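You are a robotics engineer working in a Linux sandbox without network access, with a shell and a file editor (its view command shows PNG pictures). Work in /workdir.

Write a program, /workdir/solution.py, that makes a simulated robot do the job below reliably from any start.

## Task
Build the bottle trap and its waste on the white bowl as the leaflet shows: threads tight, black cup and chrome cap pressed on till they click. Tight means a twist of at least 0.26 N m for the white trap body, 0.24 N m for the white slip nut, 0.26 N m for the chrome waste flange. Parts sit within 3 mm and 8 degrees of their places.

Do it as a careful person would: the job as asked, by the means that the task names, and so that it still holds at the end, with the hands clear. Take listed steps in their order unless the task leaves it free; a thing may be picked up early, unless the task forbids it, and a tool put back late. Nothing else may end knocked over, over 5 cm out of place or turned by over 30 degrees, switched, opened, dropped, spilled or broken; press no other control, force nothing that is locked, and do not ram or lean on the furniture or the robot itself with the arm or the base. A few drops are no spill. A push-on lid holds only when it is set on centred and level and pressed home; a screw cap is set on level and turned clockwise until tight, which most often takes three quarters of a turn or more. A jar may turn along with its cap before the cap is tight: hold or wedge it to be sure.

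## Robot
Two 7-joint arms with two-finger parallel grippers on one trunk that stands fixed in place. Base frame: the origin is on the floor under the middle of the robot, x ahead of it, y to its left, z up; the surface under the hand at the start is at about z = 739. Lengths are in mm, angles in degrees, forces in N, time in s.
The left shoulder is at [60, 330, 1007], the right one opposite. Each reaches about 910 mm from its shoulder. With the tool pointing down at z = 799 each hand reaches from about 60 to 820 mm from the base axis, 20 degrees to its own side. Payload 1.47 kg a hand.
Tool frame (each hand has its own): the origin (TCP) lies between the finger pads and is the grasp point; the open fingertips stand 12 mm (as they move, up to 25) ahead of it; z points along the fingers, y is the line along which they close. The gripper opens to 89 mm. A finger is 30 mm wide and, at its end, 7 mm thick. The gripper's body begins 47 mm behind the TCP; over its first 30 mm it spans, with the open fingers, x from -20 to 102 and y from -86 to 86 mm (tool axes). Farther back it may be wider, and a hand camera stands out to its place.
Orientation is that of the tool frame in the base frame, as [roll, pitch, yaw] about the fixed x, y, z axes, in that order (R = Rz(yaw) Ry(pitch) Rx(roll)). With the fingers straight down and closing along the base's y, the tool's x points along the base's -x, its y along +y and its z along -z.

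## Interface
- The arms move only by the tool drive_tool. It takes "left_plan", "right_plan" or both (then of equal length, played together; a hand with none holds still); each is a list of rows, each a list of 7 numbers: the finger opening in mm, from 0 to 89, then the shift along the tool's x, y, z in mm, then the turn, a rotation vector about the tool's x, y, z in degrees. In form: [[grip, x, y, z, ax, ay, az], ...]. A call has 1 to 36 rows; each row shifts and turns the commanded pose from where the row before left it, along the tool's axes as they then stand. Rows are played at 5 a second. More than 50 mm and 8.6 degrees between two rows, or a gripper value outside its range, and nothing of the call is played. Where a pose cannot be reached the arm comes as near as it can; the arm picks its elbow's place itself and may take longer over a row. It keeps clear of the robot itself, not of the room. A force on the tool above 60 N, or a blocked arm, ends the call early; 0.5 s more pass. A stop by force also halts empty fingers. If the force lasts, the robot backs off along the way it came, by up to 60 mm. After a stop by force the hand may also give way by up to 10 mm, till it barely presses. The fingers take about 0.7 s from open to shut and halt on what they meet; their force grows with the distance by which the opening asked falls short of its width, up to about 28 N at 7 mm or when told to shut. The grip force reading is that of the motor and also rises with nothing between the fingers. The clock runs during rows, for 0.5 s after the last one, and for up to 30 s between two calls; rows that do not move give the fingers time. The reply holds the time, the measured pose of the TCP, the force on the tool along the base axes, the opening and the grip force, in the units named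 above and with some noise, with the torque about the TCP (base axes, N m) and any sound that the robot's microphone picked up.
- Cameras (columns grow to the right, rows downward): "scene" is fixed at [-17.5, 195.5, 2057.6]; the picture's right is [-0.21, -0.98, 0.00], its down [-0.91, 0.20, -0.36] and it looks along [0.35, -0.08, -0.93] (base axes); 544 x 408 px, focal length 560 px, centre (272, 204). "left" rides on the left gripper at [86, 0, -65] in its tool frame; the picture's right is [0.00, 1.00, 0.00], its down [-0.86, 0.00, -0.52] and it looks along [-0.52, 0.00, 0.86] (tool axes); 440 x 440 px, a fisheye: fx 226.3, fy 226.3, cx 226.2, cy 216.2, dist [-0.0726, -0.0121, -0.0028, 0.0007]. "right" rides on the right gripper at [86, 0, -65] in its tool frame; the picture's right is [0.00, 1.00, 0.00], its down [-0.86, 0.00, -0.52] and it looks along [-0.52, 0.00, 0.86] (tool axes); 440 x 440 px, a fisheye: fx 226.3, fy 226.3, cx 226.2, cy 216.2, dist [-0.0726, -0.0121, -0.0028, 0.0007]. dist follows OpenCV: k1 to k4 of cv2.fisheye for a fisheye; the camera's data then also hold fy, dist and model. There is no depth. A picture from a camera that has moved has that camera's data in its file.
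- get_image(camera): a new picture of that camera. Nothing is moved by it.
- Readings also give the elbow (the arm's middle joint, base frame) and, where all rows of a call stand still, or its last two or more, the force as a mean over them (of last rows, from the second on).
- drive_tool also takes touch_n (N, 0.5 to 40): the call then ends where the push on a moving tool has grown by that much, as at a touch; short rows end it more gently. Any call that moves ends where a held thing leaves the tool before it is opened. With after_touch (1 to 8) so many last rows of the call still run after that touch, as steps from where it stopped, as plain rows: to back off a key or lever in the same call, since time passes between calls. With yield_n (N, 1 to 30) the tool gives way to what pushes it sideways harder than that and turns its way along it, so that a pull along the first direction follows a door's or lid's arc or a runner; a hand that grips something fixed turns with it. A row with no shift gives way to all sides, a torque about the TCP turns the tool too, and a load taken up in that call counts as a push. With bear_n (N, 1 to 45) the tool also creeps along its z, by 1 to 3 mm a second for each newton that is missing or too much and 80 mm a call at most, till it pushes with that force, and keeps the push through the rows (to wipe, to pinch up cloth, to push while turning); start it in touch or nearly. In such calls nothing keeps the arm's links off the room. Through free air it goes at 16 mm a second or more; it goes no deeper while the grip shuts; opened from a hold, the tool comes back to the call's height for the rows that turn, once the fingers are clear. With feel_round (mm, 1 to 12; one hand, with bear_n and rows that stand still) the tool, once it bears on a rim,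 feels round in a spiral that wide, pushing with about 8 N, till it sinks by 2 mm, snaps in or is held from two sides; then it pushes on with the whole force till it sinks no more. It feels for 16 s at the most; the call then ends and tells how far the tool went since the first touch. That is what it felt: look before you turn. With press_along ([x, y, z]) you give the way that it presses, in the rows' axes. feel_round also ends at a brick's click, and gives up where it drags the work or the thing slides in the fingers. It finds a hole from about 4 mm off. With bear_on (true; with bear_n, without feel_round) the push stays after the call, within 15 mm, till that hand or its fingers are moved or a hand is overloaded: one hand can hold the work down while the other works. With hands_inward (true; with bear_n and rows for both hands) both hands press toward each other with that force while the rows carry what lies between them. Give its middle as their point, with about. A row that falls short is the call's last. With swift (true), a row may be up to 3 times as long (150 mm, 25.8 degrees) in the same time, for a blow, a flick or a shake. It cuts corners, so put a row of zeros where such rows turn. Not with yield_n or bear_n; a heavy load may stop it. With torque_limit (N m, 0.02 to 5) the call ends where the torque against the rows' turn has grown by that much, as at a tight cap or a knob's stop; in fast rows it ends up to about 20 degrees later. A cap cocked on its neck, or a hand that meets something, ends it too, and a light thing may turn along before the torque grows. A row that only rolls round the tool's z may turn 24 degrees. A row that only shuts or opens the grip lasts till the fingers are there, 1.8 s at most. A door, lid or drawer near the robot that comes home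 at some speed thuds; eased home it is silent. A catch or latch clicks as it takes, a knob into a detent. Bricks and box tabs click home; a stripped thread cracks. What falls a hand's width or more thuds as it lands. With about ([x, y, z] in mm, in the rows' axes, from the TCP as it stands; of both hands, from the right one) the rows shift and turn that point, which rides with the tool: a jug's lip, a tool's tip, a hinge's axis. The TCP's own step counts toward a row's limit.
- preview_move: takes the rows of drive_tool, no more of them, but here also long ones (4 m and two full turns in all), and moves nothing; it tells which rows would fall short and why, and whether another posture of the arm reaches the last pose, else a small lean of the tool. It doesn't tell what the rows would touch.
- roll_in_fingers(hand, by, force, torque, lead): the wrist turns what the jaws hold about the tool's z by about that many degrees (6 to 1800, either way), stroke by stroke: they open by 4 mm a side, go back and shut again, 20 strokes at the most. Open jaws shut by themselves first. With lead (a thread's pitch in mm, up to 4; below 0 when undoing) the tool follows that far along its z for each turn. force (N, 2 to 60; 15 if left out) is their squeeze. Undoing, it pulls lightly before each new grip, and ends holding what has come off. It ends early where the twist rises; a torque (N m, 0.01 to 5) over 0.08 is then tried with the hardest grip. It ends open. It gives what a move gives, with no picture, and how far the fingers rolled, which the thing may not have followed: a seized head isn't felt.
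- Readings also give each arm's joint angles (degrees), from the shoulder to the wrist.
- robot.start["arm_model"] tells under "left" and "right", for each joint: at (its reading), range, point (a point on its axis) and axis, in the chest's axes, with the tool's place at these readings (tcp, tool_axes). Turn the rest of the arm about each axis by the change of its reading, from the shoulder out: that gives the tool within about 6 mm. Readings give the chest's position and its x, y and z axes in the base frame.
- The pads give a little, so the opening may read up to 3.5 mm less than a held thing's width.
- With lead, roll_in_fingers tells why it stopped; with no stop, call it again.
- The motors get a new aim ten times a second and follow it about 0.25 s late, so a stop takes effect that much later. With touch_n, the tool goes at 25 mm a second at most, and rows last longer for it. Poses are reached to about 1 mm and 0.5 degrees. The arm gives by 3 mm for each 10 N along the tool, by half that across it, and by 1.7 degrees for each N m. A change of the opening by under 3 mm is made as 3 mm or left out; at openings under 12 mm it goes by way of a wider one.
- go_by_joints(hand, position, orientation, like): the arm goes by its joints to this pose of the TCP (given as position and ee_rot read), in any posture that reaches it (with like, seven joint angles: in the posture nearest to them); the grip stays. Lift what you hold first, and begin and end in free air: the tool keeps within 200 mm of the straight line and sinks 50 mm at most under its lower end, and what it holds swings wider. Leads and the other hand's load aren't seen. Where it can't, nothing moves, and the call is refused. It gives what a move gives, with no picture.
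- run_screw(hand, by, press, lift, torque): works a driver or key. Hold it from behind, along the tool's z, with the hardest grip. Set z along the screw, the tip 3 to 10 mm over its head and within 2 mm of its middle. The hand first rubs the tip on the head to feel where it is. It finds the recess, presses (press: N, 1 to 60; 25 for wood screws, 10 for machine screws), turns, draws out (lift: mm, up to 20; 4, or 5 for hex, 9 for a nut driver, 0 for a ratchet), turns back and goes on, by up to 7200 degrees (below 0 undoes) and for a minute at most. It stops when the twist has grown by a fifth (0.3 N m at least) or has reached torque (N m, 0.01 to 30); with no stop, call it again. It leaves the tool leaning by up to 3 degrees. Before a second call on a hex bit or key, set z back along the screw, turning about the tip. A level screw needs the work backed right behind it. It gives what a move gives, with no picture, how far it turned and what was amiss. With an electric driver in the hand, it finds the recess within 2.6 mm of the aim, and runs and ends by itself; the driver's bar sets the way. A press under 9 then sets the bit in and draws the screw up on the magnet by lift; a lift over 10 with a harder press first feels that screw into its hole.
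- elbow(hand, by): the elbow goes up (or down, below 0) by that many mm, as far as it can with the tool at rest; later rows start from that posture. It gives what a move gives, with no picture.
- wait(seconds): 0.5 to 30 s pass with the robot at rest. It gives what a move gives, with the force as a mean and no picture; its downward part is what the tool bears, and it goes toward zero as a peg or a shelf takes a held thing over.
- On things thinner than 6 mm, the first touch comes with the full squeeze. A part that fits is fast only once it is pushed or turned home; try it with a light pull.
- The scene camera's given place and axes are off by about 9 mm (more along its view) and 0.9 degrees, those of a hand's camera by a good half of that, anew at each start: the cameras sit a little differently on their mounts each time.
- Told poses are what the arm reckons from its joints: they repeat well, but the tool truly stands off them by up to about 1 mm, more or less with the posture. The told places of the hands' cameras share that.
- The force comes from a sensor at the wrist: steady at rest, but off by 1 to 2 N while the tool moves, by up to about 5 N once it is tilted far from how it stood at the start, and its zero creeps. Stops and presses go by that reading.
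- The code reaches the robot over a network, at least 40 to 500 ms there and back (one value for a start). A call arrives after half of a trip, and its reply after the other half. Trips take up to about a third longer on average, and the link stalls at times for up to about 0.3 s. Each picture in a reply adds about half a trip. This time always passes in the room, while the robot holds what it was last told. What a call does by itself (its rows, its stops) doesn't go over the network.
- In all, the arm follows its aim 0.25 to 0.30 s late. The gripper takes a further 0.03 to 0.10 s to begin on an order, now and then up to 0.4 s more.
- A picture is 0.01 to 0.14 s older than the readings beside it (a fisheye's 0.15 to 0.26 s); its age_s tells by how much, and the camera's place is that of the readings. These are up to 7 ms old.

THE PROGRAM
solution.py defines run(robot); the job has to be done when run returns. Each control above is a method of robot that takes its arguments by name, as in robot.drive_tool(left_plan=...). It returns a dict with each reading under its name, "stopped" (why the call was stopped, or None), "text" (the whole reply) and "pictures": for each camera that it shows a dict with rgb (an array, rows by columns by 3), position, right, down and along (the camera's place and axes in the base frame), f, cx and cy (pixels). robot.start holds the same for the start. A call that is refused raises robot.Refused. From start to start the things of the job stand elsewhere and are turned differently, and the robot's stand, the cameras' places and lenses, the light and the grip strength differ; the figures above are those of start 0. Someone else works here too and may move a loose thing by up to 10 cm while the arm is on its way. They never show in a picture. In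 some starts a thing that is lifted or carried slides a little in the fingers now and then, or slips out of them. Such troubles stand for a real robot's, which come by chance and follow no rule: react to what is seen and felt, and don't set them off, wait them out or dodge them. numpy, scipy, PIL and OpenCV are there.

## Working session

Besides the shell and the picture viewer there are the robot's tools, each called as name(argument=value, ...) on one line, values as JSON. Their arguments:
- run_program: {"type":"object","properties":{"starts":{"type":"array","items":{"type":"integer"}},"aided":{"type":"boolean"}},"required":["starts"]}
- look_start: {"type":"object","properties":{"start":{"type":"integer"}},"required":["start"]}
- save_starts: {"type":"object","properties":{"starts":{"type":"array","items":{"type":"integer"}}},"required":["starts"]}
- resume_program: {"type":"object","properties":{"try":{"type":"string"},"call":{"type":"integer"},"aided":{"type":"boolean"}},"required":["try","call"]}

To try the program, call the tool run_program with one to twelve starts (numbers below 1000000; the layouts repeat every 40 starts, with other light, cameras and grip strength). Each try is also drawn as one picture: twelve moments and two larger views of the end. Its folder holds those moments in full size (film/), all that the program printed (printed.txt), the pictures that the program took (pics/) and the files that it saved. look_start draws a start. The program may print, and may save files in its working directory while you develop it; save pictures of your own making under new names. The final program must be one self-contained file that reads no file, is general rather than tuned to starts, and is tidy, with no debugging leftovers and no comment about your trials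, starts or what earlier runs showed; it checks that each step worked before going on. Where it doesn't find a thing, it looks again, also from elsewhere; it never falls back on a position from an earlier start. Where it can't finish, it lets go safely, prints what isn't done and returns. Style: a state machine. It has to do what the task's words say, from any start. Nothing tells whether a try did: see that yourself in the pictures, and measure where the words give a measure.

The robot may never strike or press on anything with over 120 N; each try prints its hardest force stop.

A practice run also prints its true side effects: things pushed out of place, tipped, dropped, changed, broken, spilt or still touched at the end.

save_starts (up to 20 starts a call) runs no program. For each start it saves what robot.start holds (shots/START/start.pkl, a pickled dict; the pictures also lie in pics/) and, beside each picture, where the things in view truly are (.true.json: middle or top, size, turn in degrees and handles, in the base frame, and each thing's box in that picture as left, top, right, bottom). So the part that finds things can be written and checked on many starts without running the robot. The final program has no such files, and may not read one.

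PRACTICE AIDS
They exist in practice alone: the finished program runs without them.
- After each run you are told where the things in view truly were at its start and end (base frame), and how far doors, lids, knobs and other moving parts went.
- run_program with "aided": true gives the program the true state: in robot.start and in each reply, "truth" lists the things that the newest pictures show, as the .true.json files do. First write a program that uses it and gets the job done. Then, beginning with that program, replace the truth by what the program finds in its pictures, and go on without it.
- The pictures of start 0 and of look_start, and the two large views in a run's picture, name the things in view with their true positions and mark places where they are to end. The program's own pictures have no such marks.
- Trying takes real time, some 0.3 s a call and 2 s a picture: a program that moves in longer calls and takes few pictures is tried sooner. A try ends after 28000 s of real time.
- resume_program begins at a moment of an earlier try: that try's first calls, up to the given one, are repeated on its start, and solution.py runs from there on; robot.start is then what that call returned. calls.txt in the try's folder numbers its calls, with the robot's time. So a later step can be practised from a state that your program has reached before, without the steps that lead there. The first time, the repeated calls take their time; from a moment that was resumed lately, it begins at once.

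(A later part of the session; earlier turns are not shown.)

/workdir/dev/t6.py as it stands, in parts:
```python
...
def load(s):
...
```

```bash
cd /workdir && cat dev/x0.py dev/e14.py dev/e15.py
```

```text
import pickle,os,time
STD=('time_s','left_','right_','chest','left joints','right joints')
class Rec:
    def __init__(s,robot,start):
        s.r=robot; s.Refused=robot.Refused; s.start=dict(robot.start); s.T={}; s.verbose=False
        if 'arm_model' not in s.start: s.start['arm_model']=pickle.load(open(f'/workdir/shots/{start%40}/start.pkl','rb'))['arm_model']
        for t in robot.start.get('truth') or []: s.T[t['name']]=t
    def __getattr__(s,k):
        def f(**kw):
            r=getattr(s.r,k)(**kw)
            for t in r.get('truth') or []: s.T[t['name']]=t
            ex=[l[:110] for l in r['text'].split('\n') if not l.startswith(STD) and l!='taken' and 'stops so far' not in l]
            if ex: print('  #',s.r._n,k,ex)
            return r
        return f
def rep(a,tag=''):
    print(a.link.robot.r._n-1,tag,a.read('position'),'yaw %.1f'%heading(a.tool[:3,0]),'F',a.read('contact_force'),'T',a.read('wrist_torque'),'gap',a.gap,a.read('finger_force'))
def ori(a,p,yaw,lean=0): return turn(Z*(heading(np.asarray(p)-a.kinematics.shoulder)+180+yaw))@DOWN@turn(Y*lean)
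def jump(a,P):
    q=a.kinematics.solve(P); assert q is not None
    a.swing_to(P,q)
def park(a):
    p=[330,420 if a.name=='left' else -420,1080]; jump(a,pose(p,ori(a,p,0)))
SH={n:mk(n) for n in SEC}; hold=Shape(Lathe(HOLDER))
def calib(a,c):
    top=c+Z*56; vs=[]
    jump(a,pose(top+Z*130,ori(a,top,-90)))
    for yaw,dz,tx,ty in ((-90,60,0,0),(-45,110,15,0),(0,60,0,20),(40,90,-15,-10),(90,60,0,0)):
        R=ori(a,top,yaw)@turn(X*tx)@turn(Y*ty); a.move(pose(top-R[:,2]*dz,R),rest=2); vs.append(a.look())
    mt=lambda x:pose(x[:3],turn(x[3:6]))
    x,sc=fit_edges([(v,SH['white trap bowl']) for v in vs],lambda x:[inverse(v.told@mt(x))@pose(c+x[6:]) for v in vs],[4,4,7,.6,.6,.6,5,5,5],14,[(hold,pose(c))])
    print('calib',a.name,x,sc); a.mount=mt(x); a.base=c+x[6:]
    a.move(shifted(a.aim,Z*80))
def locate(a,n,yaw=0):
    T=a.link.robot.T; sh=SH[n]
    c=np.array(T[n]['centre']); jump(a,pose([c[0],c[1],a.base[2]+170],ori(a,c,yaw-50))); a.play([a.aim]); vs=[a.look()]
    t=T[n]; c=np.array(t['centre'])
    a.move(pose([c[0],c[1],max(t['foot_top_z'][1]+40,a.base[2]+65)],ori(a,c,yaw)),rest=2); vs.append(a.look())
    if 'body' in n:
        cands=[]
        for sd in (1,-1):
            R=turn(Z*t['yaw'])@turn(Y*10)@turn(X*95*sd)
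            cands.append(fit_pose(sh,vs,pose(c-R@[14,0,42],R),[3,3,3,5,5,5],8))
        P,sc=max(cands,key=lambda c:c[1])
    else: P,sc=fit_pose(sh,vs,pose([c[0],c[1],a.base[2]]),[2,2,.3,.01,.01,.01],4)
    print('locate',n,P[:3,3],round(sc,2)); return P
def pick(a,n,zc,width,grip,yaw=0):
    P=locate(a,n,yaw)
    G=pose(P[:3,3]+Z*(zc+fingertip(width)),a.aim[:3,:3])
    a.set_grip(width+14); a.move(G,step=20,rest=1); a.set_grip(grip); rep(a,'grasp')
    a.H=inverse(a.tool)@P
    a.move(shifted(G,Z*130),step=30)
def inhand(a,n,v=None):
    v=v or a.look()
    P,sc=fit_pose(SH[n],[v],a.tool@a.H,[2,.5,1,.3,2,.3],4,axes=a.tool[:3,:3])
    H=inverse(a.tool)@P; print('inhand',n,a.H[:3,3],'->',H[:3,3],turn_vector(H@inverse(a.H)),round(sc,2)); return H
def above(a,z,yaw=0,lift=30):
    R=ori(a,a.base,yaw); S=pose(a.base+Z*z-R@a.H[:3,3],R)
    p=a.aim[:3,3]; a.move(pose([p[0],p[1],max(p[2],S[2,3]+lift)],a.aim[:3,:3]),shifted(S,Z*max(lift,p[2]-S[2,3])),shifted(S,Z*4),rest=2)
    return S
def probe(a,dz,n,fmax,tag=''):
    for i in range(n):
        a.move(shifted(a.aim,-Z*dz)); rep(a,tag+' z=%.1f'%((a.tool@a.H)[2,3]-a.base[2]))
        if a.read('contact_force')[2]>fmax: break
def dump(arms,name,**kw): pickle.dump(({h:{k:v for k,v in vars(a).items() if k not in('link','kinematics')} for h,a in arms.items()},kw),open(f'/workdir/dev/{name}.pkl','wb')); print('DUMP',name,arms['left'].link.robot.r._n-1)
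def setup(robot,start,name=None):
    rec=Rec(robot,start); link=Link(rec); arms={h:Arm(link,h) for h in HANDS}; kw={}
    if name:
        st,kw=pickle.load(open(f'/workdir/dev/{name}.pkl','rb'))
        for h in HANDS: vars(arms[h]).update(st[h])
    return rec,arms,arms['left'],arms['right'],kw
def tru(rec,*ns):
    for n in ns: t=rec.T[n]; print('   true',n,t['centre'],t['yaw'],t['tilt'],t['foot_top_z'])
def wallpick(a,n,w,ri,zc,extra,yaw=0,side=1):
    P=locate(a,n,yaw); Rr=a.aim[:3,:3]
    face=np.sqrt(ri**2-14.7**2); mid=(face+w/2)/2; op=w/2-face+extra
    G=pose(P[:3,3]+Z*(zc+fingertip(14))+Rr[:,1]*mid*side,Rr)
    a.set_grip(op); a.move(shifted(G,Z*10),rest=1); a.move(G,step=1.5,touch_n=2); rep(a); a.set_grip(0); rep(a,'grasp'); a.H=inverse(a.tool)@P
    a.move(shifted(G,Z*130),step=30); return op
def screw(a,n,deg=20,f=5,tq=.4):
    t0=a.read('wrist_torque')[2]
    for i in range(n):
        dz=np.clip((a.read('contact_force')[2]-f)*.3,-1,1)
        a.play([shifted(a.aim@pose(rotation=turn(Z*deg*k/2)),Z*dz) for k in (1,2)],torque_limit=tq); rep(a,'turn %d'%(deg*(i+1)))
        if a.read('wrist_torque')[2]-t0>tq*.8: break
import re,sys,traceback
START=int((re.search(r'start(\d+)',os.getcwd()) or [0,4])[1])
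def quiet():
    sys.stdout=open('log.txt','w',buffering=1)
def pickbody(L,hd=10,n='white trap body'):
    P=locate(L,n)
    a=P[:3,2]; y=unit(np.cross(a,Z)); up=np.cross(y,a)
    z=-up*np.cos(np.radians(40))-a*np.sin(np.radians(40)); x=np.cross(y,z)
    if x[2]<0: x,y=-x,-y
    Rg=np.column_stack([x,y,z]); G=pose(apply(P,Z*81)-z*(fingertip(41)-10),Rg)
    L.move(shifted(L.aim,Z*100)); L.set_grip(62)
    jump(L,shifted(G,Z*150)); L.move(shifted(G,-z*40)); L.move(G,step=10); L.set_grip(0); rep(L,'grasp'); L.H=inverse(L.tool)@P
    L.move(shifted(G,Z*200),step=30,rest=1)
    for yaw in range(0,360,15):
        S=pose(L.base+Z*60,turn(Z*yaw))@inverse(L.H); q=L.kinematics.solve(shifted(S,Z*80))
        if q is not None and abs(wrap(heading(S[:3,2])-hd))<8: S0=S
    jump(L,shifted(S0,Z*80)); L.move(shifted(S0,Z*10),rest=2); L.H=inhand(L,n)
    W=L.aim@L.H; W=pose(L.base+Z*62,swing(W[:3,2],Z)@W[:3,:3]); L.move(W@inverse(L.H),rest=1)
def zrep(a,tag=''): rep(a,tag+' z=%.1f'%((a.tool@a.H)[2,3]-a.base[2]))

def observe(a,z=170):
    sg=1 if a.name=='left' else -1
    zt=unit([.5,-sg,-.25]); y=unit(np.cross(zt,Z)); Rr=np.column_stack([np.cross(y,zt),y,zt])
    jump(a,pose(a.base+Z*z-zt*190,Rr))
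def tighten(a,n,width,f0=8,tq=.1,strokes=4,forces=(20,30,40)):
    """hand open round the part, at the stroke's start"""
    rec=a.link.robot
    for k in range(strokes):
        G=a.aim; a.set_grip(0); a.move(a.loaded(G,f0),step=3); rep(a,'stroke'); y0=heading(a.tool[:3,0])
        r=a.play([a.loaded(turned(G,turn(-Z*8*i),G[:3,3]),f0+i*.06) for i in range(1,37)],torque_limit=tq); rep(a,'turned %.0f'%((y0-heading(a.tool[:3,0]))%360))
        a.look(); tru(rec,n,'white trap bowl')
        E=pose([*G[:2,3],a.tool[2,3]],turn(Z*(heading(a.tool[:3,0])-heading(G[:3,0])))@G[:3,:3])
        a.move(E,step=3); a.set_grip(width+12)
        ang=(heading(G[:3,0])-heading(E[:3,0])+20)%360-20; m=int(abs(ang)/23)+1
        a.play([E@pose(rotation=turn(-Z*ang*(i+1)/m)) for i in range(m)]+[E@pose(rotation=turn(-Z*ang))])
        if r['stopped']: break
    G=a.aim; a.set_grip(0)
    for f in forces:
        a.move(a.loaded(G,f),step=3); rep(a,'press %d'%f)
        for i in range(5):
            G=turned(G,turn(-Z*6),G[:3,3]); a.move(a.loaded(G,f),twist=3.1); rep(a)
            if a.read('wrist_torque')[2]>.36: break
        a.look(); tru(rec,n,'white trap bowl')
        if a.read('wrist_torque')[2]>.36: break
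    a.move(G,step=4); rep(a,'unloaded'); a.set_grip(width+12)
def ring(a,n,w,g):
    P=locate(a,n)
    G=pose(P[:3,3]+Z*26,a.aim[:3,:3]); a.set_grip(w+12); a.move(G,step=20,rest=1); a.set_grip(g); a.play([a.aim]); rep(a,'grasp'); a.H=inverse(a.tool)@P
    a.move(shifted(G,Z*130),step=30)
def ease(a,w,d=2.0):
    rows=[[float(g),0,0,0,0,0,0] for g in np.arange(a.gap+d,w+8,d)]; a.grip=rows[-1][0]
    a.link.call('drive_tool',**{a.name+'_plan':rows})
def push(a,forces,tag=''):
    G=pose([*a.aim[:2,3],a.tool[2,3]],a.aim[:3,:3])
    for f in forces:
        a.move(a.loaded(G,f),step=3); zrep(a,tag+' push %d'%f); G[2,3]=a.tool[2,3]
    a.move(G,step=5); zrep(a)
def seat(a,n,z,depth,xy=None,fit=True,yaw=0):
    S=above(a,z,yaw)
    if fit: a.H=inhand(a,n)
    W=a.aim@a.H; p=a.base+Z*(z+3)
    if xy is not None: p[:2]=xy
    W=pose(p,swing(W[:3,2],Z)@W[:3,:3]); a.move(W@inverse(a.H),rest=1)
    if depth: a.move(shifted(a.aim,-Z*depth),step=2,touch_n=4); zrep(a,'seat')
def seetop(a,n,z,spread=(1.5,1.5,3,1.5,1.5,.01)):
    sh=SH[n]; top=a.base+Z*(z+sh.height); vs=[]
    a.grip=89
    for yaw in (-45,45):
        a.move(pose(top+Z*45,ori(a,top,yaw)),rest=2); vs.append(a.look())
    P,sc=fit_pose(sh,vs,pose(a.base+Z*z),spread,6); print('seetop',n,P[:3,3]-a.base,apply(P,Z*sh.height)-a.base,round(sc,2)); return P

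def inside(a,n,g,depth=1.5):
    P=locate(a,n); G=pose(P[:3,3]+Z*(25+depth),a.aim[:3,:3]); a.grip=0; a.move(shifted(G,Z*12),step=20,rest=3); a.move(G,step=2,touch_n=2); rep(a,'in tip=%.1f'%(a.tool[2,3]-24.3-P[2,3])); a.set_grip(g); rep(a,'spread'); a.H=inverse(a.tool)@P
    return G
def yawof(a): return heading(a.tool[:3,0])
def level(a,G): return pose([*G[:2,3],a.tool[2,3]],turn(Z*(yawof(a)-heading(G[:3,0])))@G[:3,:3])
def roll(a,ang):
    E=a.aim; m=int(abs(ang)/23)+1; a.play([E@pose(rotation=turn(-Z*ang*(i+1)/m)) for i in range(m)]+[E@pose(rotation=turn(-Z*ang))])
def runon(a,n,width,f0,tq,strokes=6,rows=36):
    rec=a.link.robot
    for k in range(strokes):
        G=a.aim; a.set_grip(0); a.move(a.loaded(G,f0),step=4); y0=yawof(a)
        r=a.play([a.loaded(turned(G,turn(-Z*8*i),G[:3,3]),f0+i*.06) for i in range(1,rows+1)],torque_limit=tq); rep(a,'turned %.0f'%((y0-yawof(a))%360))
        a.look(); tru(rec,n,'white trap bowl')
        a.move(level(a,G),step=5); a.set_grip(width+12)
        ang=(heading(G[:3,0])-yawof(a)+20)%360-20
        if r['stopped']: return ang
        roll(a,ang)
    return 0
def nip(a,n,f,tq=.36,cnt=10):
    rec=a.link.robot; G=a.aim; a.set_grip(0); a.move(a.loaded(G,f),step=4); rep(a,'press %d'%f)
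    for i in range(cnt):
        G=turned(G,turn(-Z*6),G[:3,3]); a.move(a.loaded(G,f),twist=3.1); rep(a)
        if a.read('wrist_torque')[2]>tq: break
    a.look(); tru(rec,*{n,'white trap bowl','white trap body'})
    a.move(level(a,G),step=5); rep(a,'unloaded')
def tips(a,z,gap,forces,xy=None):
    p=a.base+Z*(z+4+fingertip(gap))
    if xy is not None: p[:2]=xy
    a.move(pose(p+Z*6,a.aim[:3,:3])); a.set_grip(gap); a.H=pose(Z*fingertip(gap)); a.move(pose(p-Z*20,a.aim[:3,:3]),step=2,touch_n=3); zrep(a,'tips'); push(a,forces); z=(a.tool@a.H)[2,3]-a.base[2]; a.move(shifted(a.aim,Z*30),rest=1); return z
def holdoutlet(a,B):
    d=B[:3,0]*[1,1,0]; z=unit(-unit(d)-Z); y=unit(np.cross(Z,z)); Rr=np.column_stack([np.cross(y,z),y,z]); G=pose(apply(B,[42,0,33])-z*24,Rr)
    a.set_grip(55); jump(a,shifted(G,-z*70)); print(a.read('joint angles')); a.move(G,step=15,rest=1); rep(a,'at outlet'); a.set_grip(0); rep(a,'hold')
def letgo(a): a.set_grip(55); a.move(shifted(a.aim,-a.aim[:3,2]*80))
def wtest(robot):
    quiet(); rec,arms,L,R,_=setup(robot,4); v=START//40%3
    c=np.array(rec.T['white trap bowl']['centre'])-Z*28
    park(R); calib(L,c); n='blue cone washer'; home=np.array([420,170,L.base[2]])
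    def st(tag):
        L.look(); t=rec.T[n]; print(tag,'g',L.gap,'Fz',L.read('contact_force')[2],(np.array(t['centre'])-apply(L.tool@L.H,Z*4.5)).round(1),'t%d'%t['tilt'],end=' | '); return t
    vs=[('horn',6),('corner',19),('corner',21),('wall',0)]; vs=vs[v:3]+vs[:v]+vs[3:]
    for kind,g in vs:
      for k in range(4):
        P=locate(L,n); R0=L.aim[:3,:3]; p=P[:3,3]; print(kind,g,end=': ')
        if kind=='horn':
            def at(lean,dx,dz):
                Rr=R0@turn(Y*lean); return pose(p+R0[:,0]*dx+Z*(dz+3)-Rr@[-12,0,24.3-3],Rr)
            L.grip=0; L.move(at(25,-7,20),rest=2); L.move(at(25,-7,3.5),at(22,-12.5,3.5),at(10,-13,3.5),at(0,-13,3.5),step=3,twist=4,rest=1); L.H=inverse(L.tool)@shifted(P,-R0[:,0]); st('in'); L.set_grip(g); rel=0
        else:
            Rr=R0@turn(Y*45); off=R0[:,1]*17.5*(kind=='wall'); G=pose(p+off+Z*(2+3)-Rr@[-12,0,25-3],Rr)
            L.grip=18 if kind=='wall' else 0; rel=L.grip; L.move(shifted(G,Z*40)); L.move(shifted(G,Z*15),step=15,rest=2); L.move(G,step=4,rest=1); L.H=inverse(L.tool)@P; L.set_grip(g)
        G=L.aim; L.move(shifted(G,Z*40),step=15); d=(home-p)*[1,1,0]; L.move(shifted(G,Z*100+d-X*50),shifted(G,Z*3+d),step=30,rest=1); st('held'); L.set_grip(rel); L.move(shifted(L.aim,Z*25),rest=1); t=st('up'); print()
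        L.move(shifted(L.aim,Z*60)); L.set_grip(89)
        if t['tilt']>8 or t['centre'][2]>L.base[2]+10:
            L.look(); t=rec.T[n]
            if t['tilt']>8 or t['centre'][2]>L.base[2]+10: return

def lower(a,d,tag='',step=2,t=3):
    r=a.move(shifted(a.aim,-Z*d),step=step,touch_n=t); zrep(a,tag); return r
def first(rec,arms,L,R,v):
    c=np.array(rec.T['white trap bowl']['centre'])-Z*28
    park(L); calib(R,c); park(R); calib(L,c)
    n='green bowl seal'; G=inside(L,n,19); L.move(shifted(G,Z*130),step=30); seat(L,n,56,10,fit=False); push(L,(10,20)); L.set_grip(0)
    tips(L,64,38,(20,30,40,45)); L.move(shifted(L.aim,Z*80)); L.grip=89
    n='white trap body'; pickbody(L,10)
    lower(L,16,step=1)
    L.set_grip(62); L.move(shifted(L.aim,-L.aim[:3,2]*40),rest=1)
    L.move(shifted(L.aim,Z*60)); top=L.base+Z*136
    jump(L,pose(top+Z*90,ori(L,top,150))); L.move(pose(top+Z*3.5,L.aim[:3,:3]),step=20,rest=1)
    ang=runon(L,n,41.5,22,.12); roll(L,ang); nip(L,n,48)
    ang=(rec.T[n]['yaw']-90)%360
    if ang>200: L.set_grip(54); roll(L,-200); L.set_grip(0); ang-=360
    L.move(*[L.aim@pose(rotation=turn(Z*ang*k/2)) for k in (1,2)]); L.set_grip(62)
    L.move(shifted(L.aim,Z*60)); jump(L,pose(top+Z*60,ori(L,top,0))); L.look(); tru(rec,n,'white trap bowl'); zb=rec.T[n]['centre'][2]-42-L.base[2]; park(L)
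    n='grey inlet pipe'; pick(R,n,75,32,0); R.move(shifted(R.aim,Z*30)); seat(R,n,zb+84,70); push(R,(8,12)); zp=(R.tool@R.H)[2,3]-R.base[2]
    R.set_grip(46); R.move(shifted(R.aim,Z*35)); zp=tips(R,zp+97,16,(10,15,20,25,30,35,40,45,50))-95; P=seetop(R,n,zp); tru(rec,n); R.move(shifted(R.aim,Z*20-Y*150)); observe(R)
    dump(arms,f's_pipe_{START}',P=P,zb=zb,zp=zp); print('=====')
    return P,zb,zp
def run(robot):
    if START<130: return wtest(robot)
    quiet(); rec,arms,L,R,_=setup(robot,4); v=START//40%3
    P,zb,zp=first(rec,arms,L,R,v); xy=apply(P,Z*95)[:2]
    n='blue cone washer'; ring(L,n,42,28); seat(L,n,zp+95-2,0,xy,False); ease(L,42); R.look(); tru(rec,n)
    L.move(shifted(L.aim,Z*40),rest=1); L.look(); tru(rec,n,'grey inlet pipe'); R.move(shifted(R.aim,Z*100-Y*60)); park(L); park(R)
    n='white slip nut'; pick(R,n,8,49.2,0); seat(R,n,zp+95,0,xy); lower(R,26,'over')
    if (R.tool@R.H)[2,3]-R.base[2]>zp+95-20:
        r=R.play([R.aim]*3,bear_n=6,feel_round=3); zrep(R,'felt')
    lower(R,60,'down',step=4); R.look(); tru(rec,n,'blue cone washer','white trap body'); dump(arms,f's_nut0_{START}',P=P,zb=zb,zp=zp)
    t=rec.T['white trap body']; Rb=turn(Z*t['yaw']); B=pose(L.base+Z*zb,Rb)
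    R.set_grip(62); roll(R,140); holdoutlet(L,B)
    ang=runon(R,n,49.2,6,.12); roll(R,ang); nip(R,n,4,.33); R.set_grip(62); R.move(shifted(R.aim,Z*110)); letgo(L); park(L); R.look(); tru(rec,n,'blue cone washer','grey inlet pipe')
    dump(arms,f's_nut_{START}',P=P,zb=zb,zp=zp)
    top=R.base+Z*280; jump(R,pose(top,ori(R,top,0))); P=seetop(R,'grey inlet pipe',zp); xy=apply(P,Z*95)[:2]; R.move(shifted(R.aim,Z*40-Y*150)); observe(L,220)
    n='black waste cup'; pick(R,n,30,51.7,0); seat(R,n,zp+95,25,xy); L.look(); tru(rec,n); push(R,(8,12)); z=(R.tool@R.H)[2,3]-R.base[2]
    R.set_grip(64); R.move(shifted(R.aim,Z*35)); zc=tips(R,z+48,38,(10,15,20,25,30,35,40,45,50))-46; L.look(); P=seetop(R,n,zc); tru(rec,n); xy=apply(P,Z*46)[:2]; R.move(shifted(R.aim,Z*20-Y*150))
    dump(arms,f's_cup_{START}',P=P,zb=zb,zp=zp,zc=zc)
    n='yellow basin gasket'; G=inside(R,n,19,3); R.move(shifted(G,Z*130),step=30); seat(R,n,zc+46,12,xy,fit=False); L.look(); tru(rec,n); push(R,(10,20)); R.set_grip(0); L.look(); tru(rec,n)
    tips(R,zc+58,42,(10,20,30,40)); L.look(); tru(rec,n); R.move(shifted(R.aim,Z*20-Y*150)); R.grip=89
    dump(arms,f's_gasket_{START}',P=P,zb=zb,zp=zp,zc=zc)
    n='chrome waste flange'; pick(R,n,22,57.6,0); seat(R,n,zc+53,35,xy); L.look(); tru(rec,n)
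    L.move(shifted(L.aim,Z*100+Y*60)); R.set_grip(70); roll(R,140); holdoutlet(L,B)
    ang=runon(R,n,57.6,6,.12); tru(rec,'black waste cup'); roll(R,ang); nip(R,n,4,.35); R.set_grip(70); R.move(shifted(R.aim,Z*60)); letgo(L); park(L); R.look(); tru(rec,n,'black waste cup','yellow basin gasket')
    dump(arms,f's_flange_{START}',P=P,zb=zb,zp=zp,zc=zc)
    zf=rec.T[n]['centre'][2]-16-R.base[2]; top=R.base+Z*330; jump(R,pose(top,ori(R,top,0))); P=seetop(R,n,zf); xy=apply(P,Z*32)[:2]; R.move(shifted(R.aim,Z*20-Y*150)); observe(L,240)
    n='teal hair catcher'; pick(R,n,32,8,0); seat(R,n,zf+32,40,xy); L.look(); tru(rec,n); push(R,(6,)); R.set_grip(20); R.move(shifted(R.aim,Z*50)); L.look(); tru(rec,n); zk=rec.T[n]['centre'][2]-22-R.base[2]; P=seetop(R,n,zk); R.move(shifted(R.aim,Z*20-Y*150))
    dump(arms,f's_catcher_{START}',P=P,zb=zb,zp=zp,zc=zc,zk=zk)
    n='chrome waste cap'; pick(R,n,8,51.7,0); seat(R,n,zk+44,16,xy); L.look(); tru(rec,n); push(R,(6,10)); z=(R.tool@R.H)[2,3]-R.base[2]
    R.set_grip(64); R.move(shifted(R.aim,Z*35)); L.look(); tru(rec,n); tips(R,z+21,0,(10,15,20,25,30,35,40,45)); L.look(); tru(rec,*SEC); R.move(shifted(R.aim,Z*30-Y*150))
def lower(a,d,tag='',step=2,t=3):
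    r=a.move(shifted(a.aim,-Z*d),step=step,touch_n=t); zrep(a,tag); return r
def survey(robot):
    quiet(); rec,arms,L,R,_=setup(robot,4); data=[]
    def shot(a,kind):
        data.append((kind,a.name,rec.get_image(camera=a.name)['pictures'][a.name],a.tool,a.gap))
    park(L); park(R)
    for a,s in ((L,1),(R,-1)):
        Rr=turn(Z*180)@DOWN@turn(Y*31); jump(a,pose([430,310*s,1050],Rr)); a.set_grip(0); shot(a,'high')
        a.move(pose([430,110*s,1050],Rr),rest=2); shot(a,'high'); park(a)
    c=np.array(rec.T['white trap bowl']['centre'])-Z*28; Rb=turn(Z*rec.T['trap parts board']['yaw']); o=c-Rb@[0,45,0]; top=c+Z*56
    for a,s in ((L,-1),(R,1)):
        jump(a,pose(top+Z*160,ori(a,top,-90,10))); a.grip=89
        for yaw,dz,tx,ty in ((-90,85,0,10),(-45,130,15,10),(0,85,0,25),(40,110,-15,0),(90,85,0,10)):
            Rr=ori(a,top,yaw)@turn(X*tx)@turn(Y*ty); a.move(pose(top-Rr[:,2]*dz,Rr),rest=2); shot(a,'cal')
        a.grip=0; a.move(shifted(a.aim,Z*25))
        for x,y in ((60,-110),(60,30),(200,30),(200,-110),(340,-110),(340,30)):
            p=o+Rb@[x*s,y,160]; a.move(pose(p,ori(a,p,0,31)),rest=2); shot(a,'low')
        park(a)
    pickle.dump((data,rec.T),open('data.pkl','wb'))
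def curve(a,n,m,f,tq,cnt=30,d=3):
    rec=a.link.robot; G=a.aim; a.set_grip(0); a.move(a.loaded(G,f),step=4,rest=2); rep(a,'CURVE '+n); t0=a.read('wrist_torque')[2]; out=[]
    for i in range(cnt):
        G=turned(G,turn(-Z*d),G[:3,3]); a.move(a.loaded(G,f)); t=a.read('wrist_torque')[2]-t0
        if i%2==0 or t>tq: a.look(); out.append('%.2f(%d,%d)'%(t,(rec.T[n]['yaw']-rec.T[m]['yaw'])%360,rec.T[m]['yaw']))
        else: out.append('%.2f'%t)
        if t>tq: break
    print('CURVE',' '.join(out)); rep(a,'CURVE end'); a.move(level(a,G),step=5)
def run(robot):
    if START%40!=4: return survey(robot)
    quiet(); rec,arms,L,R,_=setup(robot,4); v=START//40%2
    c=np.array(rec.T['white trap bowl']['centre'])-Z*28
    park(L); calib(R,c); park(R); calib(L,c)
    n='green bowl seal'; G=inside(L,n,19); L.move(shifted(G,Z*130),step=30); seat(L,n,56,10,fit=False); push(L,(20,)); L.set_grip(0)
    tips(L,64,38,(30,45)); L.move(shifted(L.aim,Z*80)); L.grip=89
    n='white trap body'; pickbody(L,10)
    lower(L,16,step=1)
    L.set_grip(62); L.move(shifted(L.aim,-L.aim[:3,2]*40),rest=1)
    L.move(shifted(L.aim,Z*60)); top=L.base+Z*136
    jump(L,pose(top+Z*90,ori(L,top,-150))); L.move(pose(top+Z*5,L.aim[:3,:3]),step=20,rest=1); L.look(); tru(rec,n,'white trap bowl')
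    ang=(rec.T['white trap bowl']['yaw']+37-rec.T[n]['yaw'])%360; print('PRETURN',ang); ang=min(ang,300); L.set_grip(0); roll(L,ang); L.set_grip(54); roll(L,300-ang); L.look(); tru(rec,n,'white trap bowl'); L.move(shifted(L.aim,-Z*1.5))
    runon(L,n,41.5,22,.12,strokes=3); runon(L,n,41.5,22,.12,strokes=1,rows=23)
    L.move(shifted(L.aim,Z*10)); yb=rec.T[n]['yaw']; h0=heading(ori(L,top,0)[:,0])
    want=min((wrap(yb+s-18-h0) for s in (0,180)),key=lambda w:abs(w-40)); L.grip=66; roll(L,want-wrap(yawof(L)-h0)); L.H=pose(Z*22.5)
    L.move(pose(L.base+Z*(44.5+21+22.5),L.aim[:3,:3]),step=5,touch_n=4); zrep(L,'CURVE deep'); L.set_grip(0); L.move(shifted(L.aim,-Z*3))
    curve(L,n,'white trap bowl',52,.42); L.set_grip(66); L.move(shifted(L.aim,Z*50)); L.look()
    ang=wrap(90-rec.T[n]['yaw']); roll(L,-ang/2-wrap(yawof(L)-h0)); L.set_grip(0); roll(L,ang); L.set_grip(62)
    L.move(shifted(L.aim,Z*60)); L.look(); tru(rec,n,'white trap bowl'); zb=44.3; park(L)
    n='grey inlet pipe'; pick(R,n,75,32,0); R.move(shifted(R.aim,Z*30)); seat(R,n,zb+84,70); push(R,(10,)); zp=(R.tool@R.H)[2,3]-R.base[2]
    R.set_grip(46); R.move(shifted(R.aim,Z*35)); zp=tips(R,zp+97,16,(20,30,40,50,50))-95; P=seetop(R,n,zp); tru(rec,n); R.move(shifted(R.aim,Z*20-Y*150)); observe(R)
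    xy=apply(P,Z*95)[:2]; print('=====')
    n='blue cone washer'; P=locate(L,n); lean=(45,30)[v]; Rr=L.aim[:3,:3]@turn(Y*lean); G=pose(P[:3,3]+Z*5-Rr@[-12,0,22],Rr)
    L.grip=0; L.move(shifted(G,Z*40)); L.move(shifted(G,Z*15),step=15,rest=2); L.move(G,step=4,rest=1); L.H=inverse(L.tool)@P; L.set_grip(20); L.move(shifted(G,Z*230),step=30)
    Rr=ori(L,L.base,0,lean); S=pose(np.r_[xy,L.base[2]+zp+95]-Rr@L.H[:3,3],Rr); jump(L,shifted(S,Z*50)); L.move(shifted(S,Z*3),step=15,rest=1); inhand(L,n); R.look(); tru(rec,n); lower(L,8,'washer',step=1); R.look(); tru(rec,n)
    L.set_grip(0); R.look(); tru(rec,n); L.move(shifted(L.aim,Z*40)); L.grip=34; L.H=pose(Z*fingertip(34)); L.move(pose([*xy,L.base[2]+zp+95+35],ori(L,L.base,0)),rest=1); lower(L,80,'slide',step=5); push(L,(12,)); R.look(); tru(rec,n)
    L.grip=44; L.move(shifted(L.aim,Z*100)); R.move(shifted(R.aim,Z*100-Y*60)); park(L); park(R)
    n='white slip nut'; pick(R,n,8,49.2,0); seat(R,n,zp+95,0,xy); lower(R,26,'over')
    if (R.tool@R.H)[2,3]-R.base[2]>zp+95-20:
        r=R.play([R.aim]*3,bear_n=6,feel_round=3); zrep(R,'felt')
    lower(R,60,'down',step=4); R.look(); tru(rec,n,'blue cone washer','white trap body')
    t=rec.T['white trap body']; Rb=turn(Z*t['yaw']); B=pose(L.base+Z*zb,Rb)
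    R.set_grip(62); roll(R,140); holdoutlet(L,B)
    runon(R,n,49.2,6,.12,strokes=3); runon(R,n,49.2,6,.12,strokes=1,rows=22); curve(R,n,'white trap body',4,.42); R.set_grip(62); R.move(shifted(R.aim,Z*110)); letgo(L); park(L)
    top=R.base+Z*280; jump(R,pose(top,ori(R,top,0))); P=seetop(R,'grey inlet pipe',zp); xy=apply(P,Z*95)[:2]; R.move(shifted(R.aim,Z*40-Y*150))
    n='black waste cup'; pick(R,n,30,51.7,0); seat(R,n,zp+95,25,xy); z=(R.tool@R.H)[2,3]-R.base[2]
    R.set_grip(64); R.move(shifted(R.aim,Z*35)); zc=tips(R,z+48,38,(30,50))-46; P=seetop(R,n,zc,(1.5,1.5,1,.01,.01,.01)); tru(rec,n); xy=apply(P,Z*46)[:2]; R.move(shifted(R.aim,Z*20-Y*150)); zc=175
    n='yellow basin gasket'; G=inside(R,n,19,3); R.move(shifted(G,Z*130),step=30); seat(R,n,zc+46,12,xy,fit=False); push(R,(15,)); R.set_grip(0)
    tips(R,zc+56,42,(20,)); R.move(shifted(R.aim,Z*20-Y*150)); R.grip=89
    n='chrome waste flange'; pick(R,n,(25,23.5)[v],57.6,0); seat(R,n,zc+53,35,xy); R.look(); tru(rec,n,'yellow basin gasket','black waste cup')
    R.set_grip(70); roll(R,140); dump(arms,f's_flange0_{START}',xy=xy)
    z=turn(Z*-85)@turn(Y*12)@X; y=unit(np.cross(Z,z)); Rr=np.column_stack([np.cross(y,z),y,z]); G=pose(L.base+Z*195-z*13,Rr)
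    L.set_grip(70); jump(L,shifted(G,-z*90)); print(L.read('joint angles')); L.move(G,step=15,rest=1); rep(L,'at cup'); L.set_grip(0); rep(L,'hold')
    m='black waste cup'; tru(rec,n,m); runon(R,n,57.6,6,.12,strokes=3); runon(R,n,57.6,6,.12,strokes=1,rows=22); tru(rec,n,m); curve(R,n,m,4,.42,40); rep(L,'holder'); R.set_grip(70); R.move(shifted(R.aim,Z*60)); L.set_grip(70); L.move(shifted(L.aim,-z*80)); R.look(); tru(rec,n,m,'yellow basin gasket')
```

```bash
cd /workdir && cat dev/lib.py dev/t6.py dev/truth.py dev/t5.py dev/mont.py; ls runs/019_start42 runs/019_start164; python3 -c "
import json
print(json.dumps(json.load(open('shots/4/pics/000_scene.true.json')))[:3500])"; ls shots/4 shots/4/pics
```

```text
# loads the sources into one namespace
import glob,sys,pickle,time,os
_src=''.join(open(f).read() for f in sorted(glob.glob('/workdir/src/*.py')))
open('/tmp/all_src.py','w').write(_src)
exec(compile(_src,'/tmp/all_src.py','exec'))
np.set_printoptions(precision=2,suppress=True,linewidth=170)
cv2.setNumThreads(1)
def overlay(view,items,scale=4,half=60,hiders=()):
    c=view.project(apply(items[0][1],items[0][0].middle)); x0,y0=int(c[0])-half,int(c[1])-half
    M=np.array([[1/scale,0,x0],[0,1/scale,y0]])
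    im=cv2.warpAffine(view.rgb,M,(2*half*scale,2*half*scale),flags=cv2.WARP_INVERSE_MAP|cv2.INTER_CUBIC)
    im=(255*(im.clip(0,255)/255)**.75).astype(np.uint8)
    for sh,P in items:
        m=EdgeMatch(view,sh,inverse(view.camera)@P,2,hiders)
        if not m.count: continue
        for p,o in zip(m.pixels,m.outline):
            cv2.circle(im,(int(round((p[0]-x0)*scale)),int(round((p[1]-y0)*scale))),1,(255,0,0) if o else (0,255,255),-1)
    return im
def save(ims,cols,f='/workdir/dev/v.png'):
    ims=list(ims)
    while len(ims)%cols: ims.append(0*ims[0])
    cv2.imwrite(f,np.vstack([np.hstack(ims[i:i+cols]) for i in range(0,len(ims),cols)])[...,::-1])
from lib import *
def load(s):
    data,T=pickle.load(open(f'/workdir/runs/019_start{s}/data.pkl','rb')); kit=make_kit(); bowl=kit[0]
    c=np.array(T['white trap bowl']['centre'])-Z*28; C={h:Calibration() for h in HANDS}
    V=[(k,a,View(p,t,g,C[a])) for k,a,p,t,g in data]
    mt=lambda x:pose(x[:3],turn(x[3:6]))
    for h in HANDS:
        vs=[v for k,a,v in V if a==h and k=='cal']
        x,sc=fit_edges([(v,bowl.shape) for v in vs],lambda x:[inverse(v.told@mt(x))@pose(c+x[6:]) for v in vs],[4,4,7,.6,.6,.6,5,5,.05],14,[(HOLDER,pose(c))]); C[h].mount=mt(x); C[h].offset=-x[6:]
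        col=np.concatenate([v.sample(v.project(seen_points(bowl.shape,pose(c),v))) for v in vs]); b=col.sum(1); C[h].white=np.median(col[b>np.median(b)],0)
    return V,T,c,kit
if __name__=='__main__':
  ims=[]
  for s,i in ((42,6),(47,2),(47,4),(58,4)):
    V,T,c,kit=load(s); low=[v for k,a,v in V if k=='low']; p=kit[i]
    E=EdgeMap(low,c+[-280,-480,-9],c+[190,480,99]); f=sorted(sightings(p,E,low,(c[2],c[2]-9)),key=lambda a:-a[0])
    W=min(f,key=lambda a:norm(apply(a[1],p.shape.middle)-T[p.name]['centre']))[1]
    for v in nearest(low,W[:3,3],2): ims.append(overlay(v,[(p.shape,W)],3,55)); q=seen_points(p.shape,W,v); print(s,len(q) and np.median(v.tints(q),0))
    W=[a for a in f if norm(a[1][:3,3]-W[:3,3])>50][0][1]; v=nearest(low,W[:3,3],1)[0]; ims.append(overlay(v,[(p.shape,W)],3,55))
    high=[v for k,a,v in V if k=='high']
    across, along = np.meshgrid(np.arange(-300, 240, 2.5), np.arange(-460, 460, 2.5)); points = c + np.dstack([across, along, 0 * along])
    tints = np.array([np.where(view.sees(points)[..., None], view.tints(points), np.nan) for view in high])
    d = np.ma.median(np.ma.masked_invalid(tints @ [-1, 1, -0.5]), axis=0).filled(0)
    ims.append(cv2.resize(np.dstack([(d*100+60).clip(0,255).astype(np.uint8)]*3),(330,330)))
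  save(ims,4)
import json,glob,pickle,numpy as np
def truth(s):
    T={}
    for f in glob.glob(f'/workdir/shots/{s}/pics/*.true.json'):
        for t in json.load(open(f))['things']: T[t['name']]=t
    return T
def start(s): return pickle.load(open(f'/workdir/shots/{s}/start.pkl','rb'))
from lib import *
for s in map(int,sys.argv[1:]):
    data,T=pickle.load(open(f'/workdir/runs/019_start{s}/data.pkl','rb')); kit=make_kit(); bowl=kit[0]
    c=np.array(T['white trap bowl']['centre'])-Z*28; C={h:Calibration() for h in HANDS}
    V=[(k,a,View(p,t,g,C[a])) for k,a,p,t,g in data]
    mt=lambda x:pose(x[:3],turn(x[3:6]))
    for h in HANDS:
        vs=[v for k,a,v in V if a==h and k=='cal']
        x,sc=fit_edges([(v,bowl.shape) for v in vs],lambda x:[inverse(v.told@mt(x))@pose(c+x[6:]) for v in vs],[4,4,7,.6,.6,.6,5,5,.05],14,[(HOLDER,pose(c))]); C[h].mount=mt(x); C[h].offset=-x[6:]
        col=np.concatenate([v.sample(v.project(seen_points(bowl.shape,pose(c),v))) for v in vs]); b=col.sum(1); C[h].white=np.median(col[b>np.median(b)],0)
    t0=time.time(); high=[v for k,a,v in V if k=='high']; B,hs=find_board(high,c); tb=T['trap parts board']
    print(s,'board',B[:3,3]-tb['centre'],heading(B[:3,0])-tb['yaw'],hs*2,tb['size'],round(time.time()-t0,1)); t0=time.time()
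    L=find_leaflet(high,B,hs); tl=T.get('trap leaflet'); n=29
    print('leaflet',L.mean(0),heading(L[-1]-L[n-1]),norm(L[-1]-L[n-1]),tl and (tl['centre'],tl['yaw']),round(time.time()-t0,1)); t0=time.time()
    low=[v for k,a,v in V if k=='low']
    E=EdgeMap(low,c+[-280,-480,-9],c+[190,480,99]); print('map',round(time.time()-t0,1))
    for p in kit[1:]:
        t0=time.time(); f=sorted(sightings(p,E,low,(c[2],c[2]-9)),key=lambda a:-a[0]); t=T[p.name]
        tint=np.median(np.concatenate([v.tints(q) for v in nearest(low,f[0][1][:3,3],4) if len(q:=seen_points(p.shape,f[0][1],v))]),0)
        print('%-8s t%-3d'%(p.name.split()[-1],t['tilt']),' '.join('%.2f/d%.0f/t%.0f'%(sc,norm(apply(W,p.shape.middle+X*14*('body' in p.name))-t['centre']),angle_between(W[:3,2],Z)) for sc,W in f),tint.round(1),round(time.time()-t0,1))
import sys,numpy as np
from PIL import Image, ImageDraw
# mont.py out cols scale rot files...
out,cols,sc,rot=sys.argv[1],int(sys.argv[2]),float(sys.argv[3]),int(sys.argv[4]); fs=sys.argv[5:]
crop=None
if fs[0].startswith('crop='): crop=[int(x) for x in fs[0][5:].split(',')]; fs=fs[1:]
ims=[]
for f in fs:
    im=Image.open(f).convert('RGB')
    if crop: im=im.crop(crop)
    im=im.rotate(rot).resize((int(im.width*sc),int(im.height*sc)),Image.BICUBIC)
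    ImageDraw.Draw(im).text((2,2),f.replace('runs/','').replace('pics/','')[-32:],fill=(255,255,0)); ims.append(im)
w=max(i.width for i in ims);h=max(i.height for i in ims)
M=Image.new('RGB',(w*cols,h*((len(ims)+cols-1)//cols)))
for k,i in enumerate(ims): M.paste(i,(k%cols*w,k//cols*h))
M.save(out)
runs/019_start164:
calls.txt
film
film.png
log.txt
pics
printed.txt
solution.py

runs/019_start42:
calls.txt
data.pkl
film
film.png
log.txt
pics
printed.txt
solution.py
{"time_s": 0.0, "things": [{"name": "green bowl seal", "centre": [615.0, 60.0, 756.0], "size": [52.0, 52.0, 9.0], "yaw": 135.0, "tilt": 0, "foot_top_z": [751.0, 760.0], "box": [184, 220, 209, 239]}, {"name": "grey inlet pipe", "centre": [547.0, -109.0, 799.0], "size": [32.0, 32.0, 95.0], "yaw": -69.0, "tilt": 0, "foot_top_z": [751.0, 846.0], "box": [260, 159, 275, 203]}, {"name": "blue cone washer", "centre": [371.0, 266.0, 756.0], "size": [42.0, 42.0, 9.0], "yaw": -57.0, "tilt": 0, "foot_top_z": [751.0, 760.0], "box": [221, 343, 248, 368]}, {"name": "yellow basin gasket", "centre": [373.0, -126.0, 757.0], "size": [58.0, 58.0, 11.0], "yaw": 146.0, "tilt": 0, "foot_top_z": [751.0, 762.0], "box": [328, 208, 356, 229]}, {"name": "teal hair catcher", "centre": [392.0, -222.0, 773.0], "size": [34.0, 34.0, 44.0], "yaw": -165.0, "tilt": 0, "foot_top_z": [751.0, 795.0], "box": [345, 177, 361, 198]}, {"name": "white trap body", "centre": [543.0, 231.0, 776.0], "size": [87.0, 59.0, 84.0], "yaw": -42.0, "tilt": 95, "foot_top_z": [736.0, 816.0], "box": [140, 268, 193, 316]}, {"name": "white slip nut", "centre": [348.0, -42.0, 761.0], "size": [50.0, 50.0, 20.0], "yaw": -105.0, "tilt": 0, "foot_top_z": [751.0, 771.0], "box": [322, 232, 348, 256]}, {"name": "black waste cup", "centre": [568.0, -322.0, 774.0], "size": [52.0, 52.0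, 46.0], "yaw": 61.0, "tilt": 0, "foot_top_z": [751.0, 797.0], "box": [295, 132, 316, 157]}, {"name": "chrome waste flange", "centre": [464.0, -309.0, 767.0], "size": [58.0, 58.0, 32.0], "yaw": -160.0, "tilt": 0, "foot_top_z": [751.0, 783.0], "box": [329, 149, 353, 171]}, {"name": "chrome waste cap", "centre": [493.0, -206.0, 761.0], "size": [52.0, 52.0, 19.0], "yaw": 85.0, "tilt": 0, "foot_top_z": [751.0, 770.0], "box": [299, 172, 321, 187]}, {"name": "white trap bowl", "centre": [532.0, -13.0, 779.0], "size": [54.0, 54.0, 56.0], "yaw": -89.0, "tilt": 0, "foot_top_z": [751.0, 807.0], "box": [236, 196, 262, 228]}, {"name": "trap parts board", "centre": [487.0, -13.0, 755.0], "size": [640.0, 300.0, 25.0], "yaw": -89.0, "tilt": 0, "foot_top_z": [742.0, 767.0], "box": [101, 144, 391, 390]}]}
shots/4:
pics
start.pkl

shots/4/pics:
000_left.json
000_left.png
000_left.true.json
000_right.json
000_right.png
000_right.true.json
000_scene.json
000_scene.png
000_scene.true.json
```

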